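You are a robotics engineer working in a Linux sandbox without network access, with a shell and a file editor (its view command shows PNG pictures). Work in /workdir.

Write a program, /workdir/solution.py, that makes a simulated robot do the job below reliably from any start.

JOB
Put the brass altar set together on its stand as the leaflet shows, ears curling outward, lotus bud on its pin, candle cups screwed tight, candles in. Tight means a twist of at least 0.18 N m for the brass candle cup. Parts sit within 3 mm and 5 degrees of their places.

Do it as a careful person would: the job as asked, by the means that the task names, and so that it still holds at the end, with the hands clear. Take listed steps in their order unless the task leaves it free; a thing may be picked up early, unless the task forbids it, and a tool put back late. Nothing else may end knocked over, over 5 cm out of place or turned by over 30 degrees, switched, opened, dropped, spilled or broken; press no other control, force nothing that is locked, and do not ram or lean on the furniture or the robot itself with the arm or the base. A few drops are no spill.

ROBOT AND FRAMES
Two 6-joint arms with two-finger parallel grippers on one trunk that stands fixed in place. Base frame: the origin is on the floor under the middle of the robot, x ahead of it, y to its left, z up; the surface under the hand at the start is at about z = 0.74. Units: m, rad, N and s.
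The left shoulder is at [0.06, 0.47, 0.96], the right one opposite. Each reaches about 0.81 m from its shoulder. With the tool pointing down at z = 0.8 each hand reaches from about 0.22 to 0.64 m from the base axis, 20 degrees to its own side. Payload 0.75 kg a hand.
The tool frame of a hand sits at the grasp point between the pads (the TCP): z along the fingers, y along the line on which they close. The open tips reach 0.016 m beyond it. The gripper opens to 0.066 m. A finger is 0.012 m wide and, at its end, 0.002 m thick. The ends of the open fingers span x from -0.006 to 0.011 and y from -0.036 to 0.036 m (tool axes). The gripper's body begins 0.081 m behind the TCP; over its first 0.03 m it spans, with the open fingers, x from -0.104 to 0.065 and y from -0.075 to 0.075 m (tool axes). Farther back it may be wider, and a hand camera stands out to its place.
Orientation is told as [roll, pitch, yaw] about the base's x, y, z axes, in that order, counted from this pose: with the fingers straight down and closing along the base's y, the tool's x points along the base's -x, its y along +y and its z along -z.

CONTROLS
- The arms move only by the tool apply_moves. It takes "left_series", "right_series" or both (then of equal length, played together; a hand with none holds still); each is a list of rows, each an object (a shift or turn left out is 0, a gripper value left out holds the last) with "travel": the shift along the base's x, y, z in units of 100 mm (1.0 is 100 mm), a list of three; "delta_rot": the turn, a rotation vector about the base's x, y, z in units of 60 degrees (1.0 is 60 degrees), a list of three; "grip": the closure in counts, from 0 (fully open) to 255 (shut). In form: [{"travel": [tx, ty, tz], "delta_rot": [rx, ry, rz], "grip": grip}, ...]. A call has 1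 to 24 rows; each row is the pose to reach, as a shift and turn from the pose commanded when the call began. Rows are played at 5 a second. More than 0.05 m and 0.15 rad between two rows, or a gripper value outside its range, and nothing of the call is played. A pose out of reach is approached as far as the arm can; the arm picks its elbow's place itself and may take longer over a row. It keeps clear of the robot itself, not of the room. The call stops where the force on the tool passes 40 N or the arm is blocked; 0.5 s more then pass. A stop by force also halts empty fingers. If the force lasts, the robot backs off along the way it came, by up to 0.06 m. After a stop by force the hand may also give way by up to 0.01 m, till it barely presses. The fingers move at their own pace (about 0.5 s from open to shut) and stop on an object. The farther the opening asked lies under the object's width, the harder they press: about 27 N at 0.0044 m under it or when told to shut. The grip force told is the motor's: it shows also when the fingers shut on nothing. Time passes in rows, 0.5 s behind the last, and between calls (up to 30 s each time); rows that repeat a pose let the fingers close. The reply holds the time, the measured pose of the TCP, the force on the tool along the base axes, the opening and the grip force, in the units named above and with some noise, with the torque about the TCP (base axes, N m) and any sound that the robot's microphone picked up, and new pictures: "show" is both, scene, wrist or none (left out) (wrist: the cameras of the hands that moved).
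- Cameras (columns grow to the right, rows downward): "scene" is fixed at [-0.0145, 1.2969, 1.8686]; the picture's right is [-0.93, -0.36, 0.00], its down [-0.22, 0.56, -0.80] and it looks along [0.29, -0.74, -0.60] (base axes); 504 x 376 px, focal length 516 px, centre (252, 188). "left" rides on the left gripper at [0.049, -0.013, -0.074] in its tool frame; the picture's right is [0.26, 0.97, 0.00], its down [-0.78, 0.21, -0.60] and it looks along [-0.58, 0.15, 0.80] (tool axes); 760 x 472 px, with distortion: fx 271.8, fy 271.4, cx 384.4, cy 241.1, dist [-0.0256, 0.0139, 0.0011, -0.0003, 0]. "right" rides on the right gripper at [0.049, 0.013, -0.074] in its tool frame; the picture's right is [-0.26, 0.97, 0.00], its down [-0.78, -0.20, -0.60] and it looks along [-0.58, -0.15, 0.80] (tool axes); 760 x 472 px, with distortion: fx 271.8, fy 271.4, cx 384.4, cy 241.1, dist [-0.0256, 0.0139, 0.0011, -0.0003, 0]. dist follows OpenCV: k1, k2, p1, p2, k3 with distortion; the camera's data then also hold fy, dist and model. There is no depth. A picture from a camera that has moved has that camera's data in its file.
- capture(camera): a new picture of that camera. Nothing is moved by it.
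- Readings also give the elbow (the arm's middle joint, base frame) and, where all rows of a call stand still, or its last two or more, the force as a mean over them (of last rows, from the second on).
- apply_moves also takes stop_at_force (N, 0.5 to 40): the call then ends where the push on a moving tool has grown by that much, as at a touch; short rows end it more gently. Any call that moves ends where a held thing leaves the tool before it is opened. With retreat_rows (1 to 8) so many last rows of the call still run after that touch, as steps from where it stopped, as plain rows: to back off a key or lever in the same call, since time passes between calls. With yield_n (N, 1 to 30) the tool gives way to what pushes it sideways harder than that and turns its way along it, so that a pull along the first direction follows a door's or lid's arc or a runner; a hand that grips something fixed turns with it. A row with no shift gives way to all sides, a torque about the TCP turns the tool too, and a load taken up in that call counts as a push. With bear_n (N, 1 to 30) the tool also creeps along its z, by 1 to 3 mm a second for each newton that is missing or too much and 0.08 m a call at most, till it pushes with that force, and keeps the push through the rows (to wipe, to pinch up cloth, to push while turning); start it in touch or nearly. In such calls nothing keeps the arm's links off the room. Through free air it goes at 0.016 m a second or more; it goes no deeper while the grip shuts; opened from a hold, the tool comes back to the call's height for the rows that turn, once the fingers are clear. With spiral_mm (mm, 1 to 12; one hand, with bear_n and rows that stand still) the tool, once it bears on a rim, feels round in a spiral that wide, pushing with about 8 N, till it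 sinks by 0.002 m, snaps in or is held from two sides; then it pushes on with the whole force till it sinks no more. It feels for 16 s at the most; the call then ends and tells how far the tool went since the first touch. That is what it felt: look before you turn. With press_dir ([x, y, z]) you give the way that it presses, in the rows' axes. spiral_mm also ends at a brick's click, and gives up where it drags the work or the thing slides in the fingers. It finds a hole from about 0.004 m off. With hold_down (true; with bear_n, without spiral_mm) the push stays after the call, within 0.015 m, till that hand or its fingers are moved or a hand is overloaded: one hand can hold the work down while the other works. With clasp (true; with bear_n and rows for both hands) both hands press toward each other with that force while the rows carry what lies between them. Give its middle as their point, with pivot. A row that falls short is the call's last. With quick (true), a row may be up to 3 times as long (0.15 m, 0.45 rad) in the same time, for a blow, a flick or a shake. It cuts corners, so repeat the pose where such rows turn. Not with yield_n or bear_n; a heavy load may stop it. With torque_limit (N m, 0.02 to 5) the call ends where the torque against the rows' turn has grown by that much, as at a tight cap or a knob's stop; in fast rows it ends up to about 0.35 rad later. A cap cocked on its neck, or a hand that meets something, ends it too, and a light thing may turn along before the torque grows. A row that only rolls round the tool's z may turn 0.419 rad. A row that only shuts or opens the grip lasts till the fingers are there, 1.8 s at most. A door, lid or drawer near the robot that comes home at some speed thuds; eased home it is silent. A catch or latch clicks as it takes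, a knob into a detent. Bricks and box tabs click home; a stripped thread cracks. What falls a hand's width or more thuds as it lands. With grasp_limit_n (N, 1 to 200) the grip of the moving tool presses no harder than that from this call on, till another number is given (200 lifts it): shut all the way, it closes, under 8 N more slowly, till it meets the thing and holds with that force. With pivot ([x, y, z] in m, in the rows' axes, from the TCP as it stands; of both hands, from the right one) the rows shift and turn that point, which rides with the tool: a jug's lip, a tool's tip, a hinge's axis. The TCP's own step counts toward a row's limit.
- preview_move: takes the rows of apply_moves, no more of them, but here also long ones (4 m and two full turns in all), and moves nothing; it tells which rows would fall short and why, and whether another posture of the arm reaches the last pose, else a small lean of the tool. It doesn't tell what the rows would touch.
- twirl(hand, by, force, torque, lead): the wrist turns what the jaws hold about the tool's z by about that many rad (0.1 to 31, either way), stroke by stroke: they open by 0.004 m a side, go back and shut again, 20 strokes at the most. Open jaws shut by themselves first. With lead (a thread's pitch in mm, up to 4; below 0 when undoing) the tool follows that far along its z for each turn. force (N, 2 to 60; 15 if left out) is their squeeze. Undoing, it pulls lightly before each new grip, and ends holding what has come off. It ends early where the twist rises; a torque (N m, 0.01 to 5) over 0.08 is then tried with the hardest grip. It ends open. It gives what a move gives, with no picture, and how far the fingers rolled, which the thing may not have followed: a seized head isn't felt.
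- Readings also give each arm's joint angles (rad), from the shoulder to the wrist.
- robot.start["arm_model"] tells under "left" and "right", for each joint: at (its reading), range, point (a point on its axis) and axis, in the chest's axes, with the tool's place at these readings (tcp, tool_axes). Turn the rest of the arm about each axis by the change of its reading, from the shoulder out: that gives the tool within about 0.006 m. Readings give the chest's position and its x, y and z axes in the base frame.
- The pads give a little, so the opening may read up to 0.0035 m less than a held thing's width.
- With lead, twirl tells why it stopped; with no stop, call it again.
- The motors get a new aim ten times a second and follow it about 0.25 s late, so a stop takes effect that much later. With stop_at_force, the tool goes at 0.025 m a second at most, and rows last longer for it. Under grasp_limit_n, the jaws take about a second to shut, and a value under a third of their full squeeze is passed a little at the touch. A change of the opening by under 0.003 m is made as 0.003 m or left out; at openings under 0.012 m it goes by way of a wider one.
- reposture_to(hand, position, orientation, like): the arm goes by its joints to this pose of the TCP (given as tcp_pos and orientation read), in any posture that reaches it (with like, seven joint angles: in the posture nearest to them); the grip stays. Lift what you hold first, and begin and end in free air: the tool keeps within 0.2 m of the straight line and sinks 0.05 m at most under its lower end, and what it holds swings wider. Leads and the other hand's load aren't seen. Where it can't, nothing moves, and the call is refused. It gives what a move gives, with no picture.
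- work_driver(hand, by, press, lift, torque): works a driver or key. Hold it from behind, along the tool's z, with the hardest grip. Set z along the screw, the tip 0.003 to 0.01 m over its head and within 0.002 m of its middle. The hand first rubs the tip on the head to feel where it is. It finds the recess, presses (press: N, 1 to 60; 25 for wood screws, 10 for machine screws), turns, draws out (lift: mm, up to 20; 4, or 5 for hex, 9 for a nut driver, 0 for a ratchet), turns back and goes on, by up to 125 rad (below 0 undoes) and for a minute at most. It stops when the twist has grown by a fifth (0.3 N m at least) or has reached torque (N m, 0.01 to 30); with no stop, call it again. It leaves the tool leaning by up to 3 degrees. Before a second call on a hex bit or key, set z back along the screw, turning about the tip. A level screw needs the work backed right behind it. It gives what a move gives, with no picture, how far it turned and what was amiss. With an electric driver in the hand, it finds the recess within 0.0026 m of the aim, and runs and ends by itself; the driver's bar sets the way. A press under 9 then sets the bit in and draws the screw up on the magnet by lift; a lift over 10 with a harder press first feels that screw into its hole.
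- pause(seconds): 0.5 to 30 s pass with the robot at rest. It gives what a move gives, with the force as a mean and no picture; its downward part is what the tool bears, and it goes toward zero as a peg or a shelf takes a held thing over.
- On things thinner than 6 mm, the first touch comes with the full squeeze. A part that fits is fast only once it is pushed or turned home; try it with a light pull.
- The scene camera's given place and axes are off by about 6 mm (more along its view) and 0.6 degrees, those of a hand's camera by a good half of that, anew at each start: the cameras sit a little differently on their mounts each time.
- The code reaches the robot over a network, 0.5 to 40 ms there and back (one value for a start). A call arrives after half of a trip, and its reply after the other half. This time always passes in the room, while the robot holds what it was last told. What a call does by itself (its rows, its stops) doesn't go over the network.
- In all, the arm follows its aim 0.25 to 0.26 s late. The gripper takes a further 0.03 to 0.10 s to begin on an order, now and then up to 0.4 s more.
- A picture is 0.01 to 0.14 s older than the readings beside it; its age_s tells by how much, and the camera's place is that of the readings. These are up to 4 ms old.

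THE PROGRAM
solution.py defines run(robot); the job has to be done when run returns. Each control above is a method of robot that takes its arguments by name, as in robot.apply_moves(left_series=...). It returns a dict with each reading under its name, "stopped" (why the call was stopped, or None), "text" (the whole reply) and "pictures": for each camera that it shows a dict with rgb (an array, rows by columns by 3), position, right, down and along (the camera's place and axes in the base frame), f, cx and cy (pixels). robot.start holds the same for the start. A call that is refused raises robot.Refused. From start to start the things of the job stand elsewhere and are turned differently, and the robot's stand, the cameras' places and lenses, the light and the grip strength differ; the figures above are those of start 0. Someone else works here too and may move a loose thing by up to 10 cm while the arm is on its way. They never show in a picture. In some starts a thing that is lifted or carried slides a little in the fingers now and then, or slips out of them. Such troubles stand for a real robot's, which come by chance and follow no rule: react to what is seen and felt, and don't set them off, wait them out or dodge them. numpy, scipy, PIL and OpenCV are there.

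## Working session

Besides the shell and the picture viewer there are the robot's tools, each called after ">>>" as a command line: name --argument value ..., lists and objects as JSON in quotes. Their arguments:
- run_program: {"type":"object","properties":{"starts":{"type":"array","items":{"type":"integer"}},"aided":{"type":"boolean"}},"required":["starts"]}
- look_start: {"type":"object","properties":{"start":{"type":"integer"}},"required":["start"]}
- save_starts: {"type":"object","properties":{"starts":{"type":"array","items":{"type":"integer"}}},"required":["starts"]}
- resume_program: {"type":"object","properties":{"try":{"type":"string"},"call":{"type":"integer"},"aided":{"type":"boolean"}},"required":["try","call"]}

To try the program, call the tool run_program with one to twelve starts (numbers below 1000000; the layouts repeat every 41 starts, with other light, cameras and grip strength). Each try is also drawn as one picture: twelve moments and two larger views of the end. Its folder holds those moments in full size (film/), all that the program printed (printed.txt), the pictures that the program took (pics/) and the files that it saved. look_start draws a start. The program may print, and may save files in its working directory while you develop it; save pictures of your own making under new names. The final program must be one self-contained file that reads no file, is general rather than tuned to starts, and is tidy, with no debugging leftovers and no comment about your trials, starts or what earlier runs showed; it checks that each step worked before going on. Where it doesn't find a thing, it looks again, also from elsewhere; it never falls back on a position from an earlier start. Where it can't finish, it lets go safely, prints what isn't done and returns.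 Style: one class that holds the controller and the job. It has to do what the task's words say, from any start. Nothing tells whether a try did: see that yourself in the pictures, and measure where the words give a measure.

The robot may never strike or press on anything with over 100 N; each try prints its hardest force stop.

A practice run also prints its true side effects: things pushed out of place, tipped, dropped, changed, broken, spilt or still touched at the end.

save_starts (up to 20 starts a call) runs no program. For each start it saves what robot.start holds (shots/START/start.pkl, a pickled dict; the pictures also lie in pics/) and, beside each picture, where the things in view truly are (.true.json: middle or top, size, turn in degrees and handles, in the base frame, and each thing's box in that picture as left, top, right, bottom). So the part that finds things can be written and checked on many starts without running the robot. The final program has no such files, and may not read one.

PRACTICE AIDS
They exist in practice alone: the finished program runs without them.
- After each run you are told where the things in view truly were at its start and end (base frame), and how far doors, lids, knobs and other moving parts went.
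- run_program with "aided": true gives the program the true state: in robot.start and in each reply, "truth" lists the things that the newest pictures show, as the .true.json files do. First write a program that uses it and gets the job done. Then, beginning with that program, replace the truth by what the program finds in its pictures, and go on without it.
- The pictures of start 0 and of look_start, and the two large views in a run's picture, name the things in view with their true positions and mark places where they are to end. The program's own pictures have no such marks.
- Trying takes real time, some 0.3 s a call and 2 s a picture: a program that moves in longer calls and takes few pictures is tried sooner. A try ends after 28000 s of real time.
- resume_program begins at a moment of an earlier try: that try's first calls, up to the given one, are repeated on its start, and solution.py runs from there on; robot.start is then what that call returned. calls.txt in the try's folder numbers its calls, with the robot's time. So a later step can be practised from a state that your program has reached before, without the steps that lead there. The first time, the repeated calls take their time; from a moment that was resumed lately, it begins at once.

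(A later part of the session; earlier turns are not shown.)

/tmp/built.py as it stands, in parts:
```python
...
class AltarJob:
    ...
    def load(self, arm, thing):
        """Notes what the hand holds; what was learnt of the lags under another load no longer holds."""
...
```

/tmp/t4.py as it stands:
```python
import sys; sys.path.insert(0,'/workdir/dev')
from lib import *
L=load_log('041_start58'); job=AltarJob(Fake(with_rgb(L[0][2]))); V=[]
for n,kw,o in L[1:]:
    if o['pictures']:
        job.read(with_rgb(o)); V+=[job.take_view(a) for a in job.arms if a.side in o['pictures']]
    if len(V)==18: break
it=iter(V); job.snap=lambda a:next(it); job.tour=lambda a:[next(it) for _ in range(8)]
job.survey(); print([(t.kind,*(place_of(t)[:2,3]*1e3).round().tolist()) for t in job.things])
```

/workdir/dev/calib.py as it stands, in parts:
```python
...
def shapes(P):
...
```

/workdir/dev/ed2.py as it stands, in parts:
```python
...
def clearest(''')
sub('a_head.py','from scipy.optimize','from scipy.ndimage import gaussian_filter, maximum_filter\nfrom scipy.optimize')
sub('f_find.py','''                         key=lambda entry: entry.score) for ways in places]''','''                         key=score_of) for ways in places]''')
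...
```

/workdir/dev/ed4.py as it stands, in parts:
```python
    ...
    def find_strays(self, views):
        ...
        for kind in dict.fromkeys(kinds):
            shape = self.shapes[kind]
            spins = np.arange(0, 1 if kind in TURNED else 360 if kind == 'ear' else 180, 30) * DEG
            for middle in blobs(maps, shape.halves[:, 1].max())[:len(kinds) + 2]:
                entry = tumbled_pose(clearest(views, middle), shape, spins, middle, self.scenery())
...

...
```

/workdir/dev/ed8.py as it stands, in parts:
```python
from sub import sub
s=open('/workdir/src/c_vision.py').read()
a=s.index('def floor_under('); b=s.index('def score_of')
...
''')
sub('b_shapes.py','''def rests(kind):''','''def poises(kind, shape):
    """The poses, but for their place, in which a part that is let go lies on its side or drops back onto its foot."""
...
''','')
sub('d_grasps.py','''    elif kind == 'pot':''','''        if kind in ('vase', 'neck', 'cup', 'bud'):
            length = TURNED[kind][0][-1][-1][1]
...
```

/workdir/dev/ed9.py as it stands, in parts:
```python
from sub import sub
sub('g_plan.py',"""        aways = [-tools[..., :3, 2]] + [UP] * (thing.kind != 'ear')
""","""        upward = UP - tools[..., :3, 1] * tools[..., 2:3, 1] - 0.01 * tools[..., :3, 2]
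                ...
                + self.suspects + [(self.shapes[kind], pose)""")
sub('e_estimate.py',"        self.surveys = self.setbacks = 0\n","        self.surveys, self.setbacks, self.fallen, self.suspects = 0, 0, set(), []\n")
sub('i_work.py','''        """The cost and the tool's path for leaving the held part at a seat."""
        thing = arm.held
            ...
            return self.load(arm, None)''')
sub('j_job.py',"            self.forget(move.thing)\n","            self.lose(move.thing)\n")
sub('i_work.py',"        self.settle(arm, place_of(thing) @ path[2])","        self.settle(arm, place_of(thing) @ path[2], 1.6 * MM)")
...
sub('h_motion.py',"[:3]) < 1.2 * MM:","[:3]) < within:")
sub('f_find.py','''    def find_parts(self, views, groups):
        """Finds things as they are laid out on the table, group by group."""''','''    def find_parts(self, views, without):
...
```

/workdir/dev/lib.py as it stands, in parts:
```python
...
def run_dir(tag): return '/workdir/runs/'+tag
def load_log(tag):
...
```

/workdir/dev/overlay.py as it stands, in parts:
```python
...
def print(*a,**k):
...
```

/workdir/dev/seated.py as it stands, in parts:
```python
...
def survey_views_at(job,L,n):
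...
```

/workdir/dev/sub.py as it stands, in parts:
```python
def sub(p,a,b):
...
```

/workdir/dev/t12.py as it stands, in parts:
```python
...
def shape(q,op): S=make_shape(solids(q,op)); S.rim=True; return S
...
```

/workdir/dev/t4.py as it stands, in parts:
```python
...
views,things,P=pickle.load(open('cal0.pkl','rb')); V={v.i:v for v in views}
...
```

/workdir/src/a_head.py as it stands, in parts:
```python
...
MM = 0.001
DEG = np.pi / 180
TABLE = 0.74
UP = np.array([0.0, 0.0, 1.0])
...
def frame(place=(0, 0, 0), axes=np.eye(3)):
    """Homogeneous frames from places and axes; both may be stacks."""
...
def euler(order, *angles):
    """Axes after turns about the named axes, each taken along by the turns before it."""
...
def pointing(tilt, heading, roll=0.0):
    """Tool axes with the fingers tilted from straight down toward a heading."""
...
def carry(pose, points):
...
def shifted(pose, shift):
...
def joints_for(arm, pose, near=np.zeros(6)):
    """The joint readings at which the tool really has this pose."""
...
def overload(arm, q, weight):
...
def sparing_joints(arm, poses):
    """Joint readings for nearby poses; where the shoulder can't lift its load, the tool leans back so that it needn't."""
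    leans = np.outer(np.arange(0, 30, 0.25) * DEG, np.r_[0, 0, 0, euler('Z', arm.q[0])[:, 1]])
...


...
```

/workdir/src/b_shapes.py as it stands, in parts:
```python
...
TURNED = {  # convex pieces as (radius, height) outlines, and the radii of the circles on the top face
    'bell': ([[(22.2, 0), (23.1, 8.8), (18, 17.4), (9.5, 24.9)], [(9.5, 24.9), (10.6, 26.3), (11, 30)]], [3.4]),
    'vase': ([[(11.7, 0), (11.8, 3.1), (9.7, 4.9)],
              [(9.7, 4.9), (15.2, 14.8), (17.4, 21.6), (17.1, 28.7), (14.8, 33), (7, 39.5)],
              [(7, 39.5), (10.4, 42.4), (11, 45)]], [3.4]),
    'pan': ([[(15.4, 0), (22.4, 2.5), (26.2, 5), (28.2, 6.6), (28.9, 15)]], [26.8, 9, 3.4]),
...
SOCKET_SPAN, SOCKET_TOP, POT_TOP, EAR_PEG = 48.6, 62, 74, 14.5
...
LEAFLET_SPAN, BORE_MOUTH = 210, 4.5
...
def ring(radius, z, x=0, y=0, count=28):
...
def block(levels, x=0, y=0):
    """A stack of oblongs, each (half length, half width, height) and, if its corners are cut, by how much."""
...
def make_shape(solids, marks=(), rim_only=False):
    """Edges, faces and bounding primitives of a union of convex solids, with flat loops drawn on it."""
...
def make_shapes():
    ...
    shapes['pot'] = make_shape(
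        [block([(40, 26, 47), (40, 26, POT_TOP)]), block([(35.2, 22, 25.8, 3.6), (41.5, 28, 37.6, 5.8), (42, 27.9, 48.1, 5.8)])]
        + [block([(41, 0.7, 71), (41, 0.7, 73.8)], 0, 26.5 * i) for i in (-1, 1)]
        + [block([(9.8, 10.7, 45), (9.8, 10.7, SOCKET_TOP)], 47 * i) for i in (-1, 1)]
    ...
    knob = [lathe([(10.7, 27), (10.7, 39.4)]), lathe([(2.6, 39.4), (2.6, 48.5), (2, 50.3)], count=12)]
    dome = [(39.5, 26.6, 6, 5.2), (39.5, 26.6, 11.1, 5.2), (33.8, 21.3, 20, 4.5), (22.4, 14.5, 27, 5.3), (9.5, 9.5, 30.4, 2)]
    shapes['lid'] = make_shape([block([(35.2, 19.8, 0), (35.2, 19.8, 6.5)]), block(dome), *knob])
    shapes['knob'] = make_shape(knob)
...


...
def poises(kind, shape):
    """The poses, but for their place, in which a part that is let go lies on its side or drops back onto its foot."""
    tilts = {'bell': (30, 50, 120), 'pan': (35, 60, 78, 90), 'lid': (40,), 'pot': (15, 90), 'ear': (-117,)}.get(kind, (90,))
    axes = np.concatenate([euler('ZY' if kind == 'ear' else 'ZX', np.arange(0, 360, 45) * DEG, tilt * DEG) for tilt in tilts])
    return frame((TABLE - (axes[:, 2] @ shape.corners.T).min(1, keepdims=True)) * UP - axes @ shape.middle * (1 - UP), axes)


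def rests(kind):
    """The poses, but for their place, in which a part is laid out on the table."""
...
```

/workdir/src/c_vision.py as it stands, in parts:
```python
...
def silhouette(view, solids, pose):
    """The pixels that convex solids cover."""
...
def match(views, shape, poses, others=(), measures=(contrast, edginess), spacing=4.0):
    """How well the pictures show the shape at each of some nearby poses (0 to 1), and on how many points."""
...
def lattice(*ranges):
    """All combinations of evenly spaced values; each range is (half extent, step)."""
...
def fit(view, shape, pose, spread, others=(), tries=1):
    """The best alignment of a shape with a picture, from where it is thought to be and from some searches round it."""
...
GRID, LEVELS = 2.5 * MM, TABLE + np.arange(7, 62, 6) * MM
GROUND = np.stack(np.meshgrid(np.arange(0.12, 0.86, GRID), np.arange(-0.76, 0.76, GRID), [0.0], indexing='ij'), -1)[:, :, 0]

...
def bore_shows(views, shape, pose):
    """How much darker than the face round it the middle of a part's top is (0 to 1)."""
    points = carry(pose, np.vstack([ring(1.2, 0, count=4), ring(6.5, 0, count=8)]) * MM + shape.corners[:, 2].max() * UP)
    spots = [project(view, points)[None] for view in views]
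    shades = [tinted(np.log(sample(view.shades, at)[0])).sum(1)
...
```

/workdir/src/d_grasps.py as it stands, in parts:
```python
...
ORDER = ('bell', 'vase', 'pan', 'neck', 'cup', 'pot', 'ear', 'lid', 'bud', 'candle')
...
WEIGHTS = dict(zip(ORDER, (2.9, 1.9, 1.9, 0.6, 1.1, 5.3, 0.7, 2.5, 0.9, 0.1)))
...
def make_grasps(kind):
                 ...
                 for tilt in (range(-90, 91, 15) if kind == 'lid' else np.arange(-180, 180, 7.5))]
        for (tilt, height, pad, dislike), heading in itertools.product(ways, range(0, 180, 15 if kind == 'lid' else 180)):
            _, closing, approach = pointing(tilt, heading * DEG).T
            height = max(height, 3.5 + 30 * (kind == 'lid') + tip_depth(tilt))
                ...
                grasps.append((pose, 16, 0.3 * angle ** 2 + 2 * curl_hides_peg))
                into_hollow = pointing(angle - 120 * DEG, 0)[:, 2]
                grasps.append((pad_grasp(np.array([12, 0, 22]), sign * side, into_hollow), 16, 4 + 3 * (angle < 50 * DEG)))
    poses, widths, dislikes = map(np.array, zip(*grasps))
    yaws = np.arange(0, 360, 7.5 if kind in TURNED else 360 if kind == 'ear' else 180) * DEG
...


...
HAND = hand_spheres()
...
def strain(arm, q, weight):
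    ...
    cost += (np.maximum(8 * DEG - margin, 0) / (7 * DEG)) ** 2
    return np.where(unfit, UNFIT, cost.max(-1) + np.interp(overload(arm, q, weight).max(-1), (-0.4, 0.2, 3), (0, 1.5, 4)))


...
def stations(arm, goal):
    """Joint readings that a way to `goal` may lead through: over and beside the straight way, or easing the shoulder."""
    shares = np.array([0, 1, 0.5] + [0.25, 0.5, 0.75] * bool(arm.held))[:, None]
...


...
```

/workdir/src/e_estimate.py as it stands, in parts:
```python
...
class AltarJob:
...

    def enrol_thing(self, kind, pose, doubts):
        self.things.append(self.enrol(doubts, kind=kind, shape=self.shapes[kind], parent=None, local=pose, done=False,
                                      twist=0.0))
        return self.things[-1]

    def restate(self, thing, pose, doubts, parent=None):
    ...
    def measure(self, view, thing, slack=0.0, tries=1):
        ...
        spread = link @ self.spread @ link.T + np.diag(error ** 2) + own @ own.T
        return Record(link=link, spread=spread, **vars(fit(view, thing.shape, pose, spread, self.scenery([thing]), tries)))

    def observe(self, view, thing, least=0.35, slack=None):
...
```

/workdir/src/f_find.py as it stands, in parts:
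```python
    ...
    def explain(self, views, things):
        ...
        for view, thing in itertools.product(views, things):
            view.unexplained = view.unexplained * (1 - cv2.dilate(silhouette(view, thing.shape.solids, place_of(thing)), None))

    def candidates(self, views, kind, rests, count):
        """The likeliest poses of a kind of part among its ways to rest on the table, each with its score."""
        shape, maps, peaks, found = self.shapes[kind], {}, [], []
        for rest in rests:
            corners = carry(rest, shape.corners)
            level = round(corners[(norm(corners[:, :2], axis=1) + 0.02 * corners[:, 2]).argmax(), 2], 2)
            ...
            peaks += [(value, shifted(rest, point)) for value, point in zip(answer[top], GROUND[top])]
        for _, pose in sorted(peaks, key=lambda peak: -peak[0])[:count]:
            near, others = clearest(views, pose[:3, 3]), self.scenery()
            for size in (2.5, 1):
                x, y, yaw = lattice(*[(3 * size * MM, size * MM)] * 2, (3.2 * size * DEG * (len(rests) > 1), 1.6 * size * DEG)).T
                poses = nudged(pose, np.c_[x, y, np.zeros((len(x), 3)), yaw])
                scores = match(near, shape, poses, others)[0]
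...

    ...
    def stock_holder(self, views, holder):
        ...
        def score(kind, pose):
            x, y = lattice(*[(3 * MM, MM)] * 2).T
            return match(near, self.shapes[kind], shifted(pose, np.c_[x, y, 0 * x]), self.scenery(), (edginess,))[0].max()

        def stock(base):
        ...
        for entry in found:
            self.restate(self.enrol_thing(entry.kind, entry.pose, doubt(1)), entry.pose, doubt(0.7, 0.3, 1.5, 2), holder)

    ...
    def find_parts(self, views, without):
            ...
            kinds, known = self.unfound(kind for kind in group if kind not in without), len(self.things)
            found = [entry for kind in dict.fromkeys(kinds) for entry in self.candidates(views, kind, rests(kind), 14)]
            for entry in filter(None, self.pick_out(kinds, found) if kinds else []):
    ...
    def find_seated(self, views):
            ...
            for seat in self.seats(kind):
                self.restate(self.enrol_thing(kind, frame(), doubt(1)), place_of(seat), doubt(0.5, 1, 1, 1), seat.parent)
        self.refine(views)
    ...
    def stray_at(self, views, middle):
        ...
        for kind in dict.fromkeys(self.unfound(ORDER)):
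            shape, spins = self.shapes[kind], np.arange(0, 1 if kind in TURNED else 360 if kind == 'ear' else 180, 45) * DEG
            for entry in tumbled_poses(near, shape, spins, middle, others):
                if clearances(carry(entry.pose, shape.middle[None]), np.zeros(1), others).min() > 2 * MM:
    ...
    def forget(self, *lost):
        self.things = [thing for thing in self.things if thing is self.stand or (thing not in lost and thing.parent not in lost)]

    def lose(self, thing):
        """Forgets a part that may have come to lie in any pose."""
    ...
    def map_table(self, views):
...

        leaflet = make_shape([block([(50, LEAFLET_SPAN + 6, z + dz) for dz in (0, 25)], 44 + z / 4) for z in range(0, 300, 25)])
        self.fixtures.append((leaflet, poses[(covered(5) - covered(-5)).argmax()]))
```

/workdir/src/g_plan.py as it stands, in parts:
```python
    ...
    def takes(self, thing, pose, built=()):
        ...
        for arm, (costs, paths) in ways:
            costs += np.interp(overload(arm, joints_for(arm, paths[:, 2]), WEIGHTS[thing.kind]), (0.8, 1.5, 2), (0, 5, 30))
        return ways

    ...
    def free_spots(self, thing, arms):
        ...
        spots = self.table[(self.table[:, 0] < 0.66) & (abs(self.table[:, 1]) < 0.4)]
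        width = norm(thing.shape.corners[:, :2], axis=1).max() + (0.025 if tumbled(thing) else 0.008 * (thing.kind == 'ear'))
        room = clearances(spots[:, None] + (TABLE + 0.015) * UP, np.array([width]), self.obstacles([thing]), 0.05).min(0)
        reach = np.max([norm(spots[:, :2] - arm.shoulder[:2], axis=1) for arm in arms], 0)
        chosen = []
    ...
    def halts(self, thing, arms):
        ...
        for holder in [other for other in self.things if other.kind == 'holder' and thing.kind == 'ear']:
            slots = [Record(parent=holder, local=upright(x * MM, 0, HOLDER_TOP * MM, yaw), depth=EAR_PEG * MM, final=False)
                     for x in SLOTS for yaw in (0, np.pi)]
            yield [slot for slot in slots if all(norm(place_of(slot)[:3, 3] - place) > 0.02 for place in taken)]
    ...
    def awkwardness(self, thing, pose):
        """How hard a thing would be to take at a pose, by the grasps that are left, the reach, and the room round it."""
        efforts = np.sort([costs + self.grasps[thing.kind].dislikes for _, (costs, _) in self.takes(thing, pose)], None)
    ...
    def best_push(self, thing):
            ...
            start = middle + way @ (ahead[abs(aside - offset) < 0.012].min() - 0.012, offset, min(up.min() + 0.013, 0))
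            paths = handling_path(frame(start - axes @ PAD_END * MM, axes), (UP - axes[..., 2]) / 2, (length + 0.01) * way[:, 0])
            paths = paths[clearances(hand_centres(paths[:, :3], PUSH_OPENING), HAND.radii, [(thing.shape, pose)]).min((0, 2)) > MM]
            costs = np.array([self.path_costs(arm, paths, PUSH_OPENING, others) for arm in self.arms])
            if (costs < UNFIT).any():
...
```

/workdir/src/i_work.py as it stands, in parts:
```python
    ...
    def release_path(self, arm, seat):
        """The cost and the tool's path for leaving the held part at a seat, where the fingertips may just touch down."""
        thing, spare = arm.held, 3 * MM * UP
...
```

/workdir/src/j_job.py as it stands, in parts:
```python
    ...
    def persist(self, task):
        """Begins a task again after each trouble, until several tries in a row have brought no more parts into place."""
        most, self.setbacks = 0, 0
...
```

```bash
cd /workdir/dev && cat > /tmp/p.py <<'E'
import sys; sys.path.insert(0,'/workdir/dev')
from sub import sub
sub('a_head.py',"where the shoulder can't lift its load, the tool leans back so that it needn't.","where the shoulder can't lift its load, the tool leans back instead.")
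sub('b_shapes.py',"[block([(40, 26, 47), (40, 26, POT_TOP)]), block([(35.2","[block([(40, 26, 47), (40, 26, POT_TOP)]),\n         block([(35.2")
sub('b_shapes.py',"""    dome = [(39.5, 26.6, 6, 5.2), (39.5, 26.6, 11.1, 5.2), (33.8, 21.3, 20, 4.5), (22.4, 14.5, 27, 5.3), (9.5, 9.5, 30.4, 2)]
""","""    dome = block([(39.5, 26.6, 6, 5.2), (39.5, 26.6, 11.1, 5.2), (33.8, 21.3, 20, 4.5), (22.4, 14.5, 27, 5.3),
                  (9.5, 9.5, 30.4, 2)])
""")
sub('b_shapes.py',"block(dome), *knob","dome, *knob")
sub('b_shapes.py',"""    tilts = {'bell': (30, 50, 120), 'pan': (35, 60, 78, 90), 'lid': (40,), 'pot': (15, 90), 'ear': (-117,)}.get(kind, (90,))
    axes = np.concatenate([euler('ZY' if kind == 'ear' else 'ZX', np.arange(0, 360, 45) * DEG, tilt * DEG) for tilt in tilts])
    return frame((TABLE - (axes[:, 2] @ shape.corners.T).min(1, keepdims=True)) * UP - axes @ shape.middle * (1 - UP), axes)
""","""    tilts = {'bell': (30, 50, 120), 'pan': (35, 60, 78, 90), 'lid': (40,), 'pot': (15, 90), 'ear': (-117,)}
    axes = np.concatenate([euler('ZY' if kind == 'ear' else 'ZX', np.arange(0, 360, 45) * DEG, tilt * DEG)
                           for tilt in tilts.get(kind, (90,))])
    lowest = (axes[:, 2] @ shape.corners.T).min(1, keepdims=True)
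    return frame((TABLE - lowest) * UP - axes @ shape.middle * (1 - UP), axes)
""")
sub('c_vision.py',"GROUND = np.stack(np.meshgrid(np.arange(0.12, 0.86, GRID), np.arange(-0.76, 0.76, GRID), [0.0], indexing='ij'), -1)[:, :, 0]","GROUND = np.dstack(np.meshgrid(np.arange(0.12, 0.86, GRID), np.arange(-0.76, 0.76, GRID), [0.0], indexing='ij'))")
sub('c_vision.py',"""    points = carry(pose, np.vstack([ring(1.2, 0, count=4), ring(6.5, 0, count=8)]) * MM + shape.corners[:, 2].max() * UP)
""","""    top = shape.corners[:, 2].max() / MM
    points = carry(pose, np.vstack([ring(1.2, top, count=4), ring(6.5, top, count=8)]) * MM)
""")
sub('d_grasps.py',"""        for (tilt, height, pad, dislike), heading in itertools.product(ways, range(0, 180, 15 if kind == 'lid' else 180)):
""","""        headings = range(0, 180, 15 if kind == 'lid' else 180)
        for (tilt, height, pad, dislike), heading in itertools.product(ways, headings):
""")
sub('d_grasps.py',"""                into_hollow = pointing(angle - 120 * DEG, 0)[:, 2]
                grasps.append((pad_grasp(np.array([12, 0, 22]), sign * side, into_hollow), 16, 4 + 3 * (angle < 50 * DEG)))
""","""                from_hollow = pad_grasp(np.array([12, 0, 22]), sign * side, pointing(angle - 120 * DEG, 0)[:, 2])
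                grasps.append((from_hollow, 16, 4 + 3 * (angle < 50 * DEG)))
""")
sub('d_grasps.py',"""    return np.where(unfit, UNFIT, cost.max(-1) + np.interp(overload(arm, q, weight).max(-1), (-0.4, 0.2, 3), (0, 1.5, 4)))
""","""    burden = np.interp(overload(arm, q, weight).max(-1), (-0.4, 0.2, 3), (0, 1.5, 4))
    return np.where(unfit, UNFIT, cost.max(-1) + burden)
""")
sub('d_grasps.py',"Joint readings that a way to `goal` may lead through: over and beside","Joint readings that a way to `goal` may pass: over and beside")
sub('e_estimate.py',"""        return Record(link=link, spread=spread, **vars(fit(view, thing.shape, pose, spread, self.scenery([thing]), tries)))
""","""        found = fit(view, thing.shape, pose, spread, self.scenery([thing]), tries)
        return Record(link=link, spread=spread, **vars(found))
""")
sub('f_find.py',"""            view.unexplained = view.unexplained * (1 - cv2.dilate(silhouette(view, thing.shape.solids, place_of(thing)), None))
""","""            covered = cv2.dilate(silhouette(view, thing.shape.solids, place_of(thing)), None)
            view.unexplained = view.unexplained * (1 - covered)
""")
sub('f_find.py',"""                x, y, yaw = lattice(*[(3 * size * MM, size * MM)] * 2, (3.2 * size * DEG * (len(rests) > 1), 1.6 * size * DEG)).T
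""","""                x, y, yaw = size * lattice((3 * MM, MM), (3 * MM, MM), (3.2 * DEG * (len(ways) > 1), 1.6 * DEG)).T
""")
sub('f_find.py',"""    def candidates(self, views, kind, rests, count):""","""    def candidates(self, views, kind):""")
sub('f_find.py',"""        shape, maps, peaks, found = self.shapes[kind], {}, [], []
        for rest in rests:
""","""        shape, ways, maps, peaks, found = self.shapes[kind], rests(kind), {}, [], []
        for rest in ways:
""")
sub('f_find.py',"key=lambda peak: -peak[0])[:count]","key=lambda peak: -peak[0])[:14]")
sub('f_find.py',"self.candidates(views, kind, rests(kind), 14)","self.candidates(views, kind)")
sub('f_find.py',"""            x, y = lattice(*[(3 * MM, MM)] * 2).T
            return match(near, self.shapes[kind], shifted(pose, np.c_[x, y, 0 * x]), self.scenery(), (edginess,))[0].max()
""","""            poses = shifted(pose, lattice((3, 1), (3, 1), (0, 1)) * MM)
            return match(near, self.shapes[kind], poses, self.scenery(), (edginess,))[0].max()
""")
sub('f_find.py',"self.restate(self.enrol_thing(entry.kind, entry.pose, doubt(1)), entry.pose, doubt(0.7, 0.3, 1.5, 2), holder)","self.enrol_thing(entry.kind, entry.pose, doubt(0.7, 0.3, 1.5, 2), holder)")
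sub('f_find.py',"self.restate(self.enrol_thing(kind, frame(), doubt(1)), place_of(seat), doubt(0.5, 1, 1, 1), seat.parent)","self.enrol_thing(kind, place_of(seat), doubt(0.5, 1, 1, 1), seat.parent)")
sub('e_estimate.py',"""    def enrol_thing(self, kind, pose, doubts):
        self.things.append(self.enrol(doubts, kind=kind, shape=self.shapes[kind], parent=None, local=pose, done=False,
                                      twist=0.0))
        return self.things[-1]
""","""    def enrol_thing(self, kind, pose, doubts, parent=None):
        thing = self.enrol(doubts, kind=kind, shape=self.shapes[kind], done=False, twist=0.0)
        self.restate(thing, pose, doubts, parent)
        self.things.append(thing)
        return thing
""")
sub('f_find.py',"""            shape, spins = self.shapes[kind], np.arange(0, 1 if kind in TURNED else 360 if kind == 'ear' else 180, 45) * DEG
""","""            shape = self.shapes[kind]
            spins = np.arange(0, 1 if kind in TURNED else 360 if kind == 'ear' else 180, 45) * DEG
""")
sub('f_find.py',"""        self.things = [thing for thing in self.things if thing is self.stand or (thing not in lost and thing.parent not in lost)]
""","""        self.things = [thing for thing in self.things
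                       if thing is self.stand or (thing not in lost and thing.parent not in lost)]
""")
sub('f_find.py',"""        leaflet = make_shape([block([(50, LEAFLET_SPAN + 6, z + dz) for dz in (0, 25)], 44 + z / 4) for z in range(0, 300, 25)])
""","""        leaflet = make_shape([block([(50, LEAFLET_SPAN + 6, z + dz) for dz in (0, 25)], 44 + z / 4)
                              for z in range(0, 300, 25)])
""")
sub('g_plan.py',"""            costs += np.interp(overload(arm, joints_for(arm, paths[:, 2]), WEIGHTS[thing.kind]), (0.8, 1.5, 2), (0, 5, 30))
""","""            excess = overload(arm, joints_for(arm, paths[:, 2]), WEIGHTS[thing.kind])
            costs += np.interp(excess, (0.8, 1.5, 2), (0, 5, 30))
""")
sub('g_plan.py',"""        width = norm(thing.shape.corners[:, :2], axis=1).max() + (0.025 if tumbled(thing) else 0.008 * (thing.kind == 'ear'))
        room = clearances(spots[:, None] + (TABLE + 0.015) * UP, np.array([width]), self.obstacles([thing]), 0.05).min(0)
""","""        spare = 0.025 if tumbled(thing) else 0.008 * (thing.kind == 'ear')
        width = norm(thing.shape.corners[:, :2], axis=1).max(keepdims=True) + spare
        room = clearances(spots[:, None] + (TABLE + 0.015) * UP, width, self.obstacles([thing]), 0.05).min(0)
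""")
sub('g_plan.py',"""depth=EAR_PEG * MM, final=False)
                     for x in SLOTS for yaw in (0, np.pi)]""","""depth=EAR_PEG * MM,
                            final=False) for x in SLOTS for yaw in (0, np.pi)]""")
sub('g_plan.py',"by the grasps that are left, the reach, and the room round it.","by the grasps that are left, the reach and the room.")
sub('g_plan.py',"""            paths = handling_path(frame(start - axes @ PAD_END * MM, axes), (UP - axes[..., 2]) / 2, (length + 0.01) * way[:, 0])
            paths = paths[clearances(hand_centres(paths[:, :3], PUSH_OPENING), HAND.radii, [(thing.shape, pose)]).min((0, 2)) > MM]
""","""            tools = frame(start - axes @ PAD_END * MM, axes)
            paths = handling_path(tools, (UP - axes[..., 2]) / 2, (length + 0.01) * way[:, 0])
            gaps = clearances(hand_centres(paths[:, :3], PUSH_OPENING), HAND.radii, [(thing.shape, pose)])
            paths = paths[gaps.min((0, 2)) > MM]
""")
sub('i_work.py',"The cost and the tool's path for leaving the held part at a seat, where the fingertips may just touch down.","The cost and the tool's path for leaving the held part at a seat; the fingertips may just touch down.")
sub('j_job.py',"until several tries in a row have brought no more parts into place.","until several rounds have brought no more parts into place.")
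E
python /tmp/p.py; cd ..; awk 'length>120{print FILENAME": "length": "$0}' src/*.py; ./build.sh; python /tmp/t4.py; cat > /tmp/t5.py <<'E'
import sys; sys.path.insert(0,'/workdir/dev')
from seated import *
tag='042_start71'; L=load_log(tag); job=load(run_dir(tag)+'/ck/1107.pkl'); views=survey_views_at(job,L,1107)
job.forget(*job.mounted('lid')); job.find_stand(views); job.find_seated(views); print('false case: unfound',job.unfound(ORDER))
tag='042_start66'; L=load_log(tag); job=load(run_dir(tag)+'/ck/1437.pkl'); views=survey_views_at(job,L,1437)
job.forget(*job.mounted('lid')); job.find_stand(views); job.find_seated(views); print('true case: unfound',job.unfound(ORDER),len(job.mounted('lid')))
job.find_seated(views); print('true case: unfound',job.unfound(ORDER),len(job.mounted('lid')))
job=load('/workdir/runs/042_start70/ck/1118.pkl'); print(job.best_push(job.loose(['ear'])[0]).cost, job.next_move('ear').cost)
E
timeout 500 python /tmp/t5.py
```

```text
unused globals []
self undefined set() unused set()
1950 solution.py
[('stand', 531.0, 8.0), ('holder', 342.0, -324.0), ('pot', 328.0, 246.0), ('lid', 576.0, -271.0), ('ear', 348.0, -392.0), ('ear', 412.0, 33.0), ('candle', 338.0, -286.0), ('candle', 334.0, -242.0), ('pan', 503.0, -412.0), ('pan', 513.0, 250.0), ('bell', 358.0, 122.0), ('bell', 621.0, -349.0), ('vase', 494.0, -294.0), ('vase', 322.0, 360.0), ('cup', 616.0, 294.0), ('cup', 601.0, 481.0), ('bud', 286.0, -73.0), ('neck', 299.0, 51.0), ('neck', 408.0, -131.0)]
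false case: unfound ['lid']
true case: unfound ['bud', 'candle'] 1
true case: unfound ['candle'] 1
1.4887250241362555 19.702004400704478
```

```bash
cd /workdir && cp solution.py dev/final_v1.py && grep -c "" solution.py && grep -n "print(\|open(\|^class \|truth" solution.py
```

```text
1950
611:def footprint(shape, axes):
903:class AltarJob:
1082:            answer = cv2.filter2D(maps[level], -1, footprint(shape, rest[:3, :3]))
1936:                print('Trouble:', trouble)
1946:        print('Not done: ' + ', '.join(undone) + '.' if undone else 'The altar set stands complete.')
```

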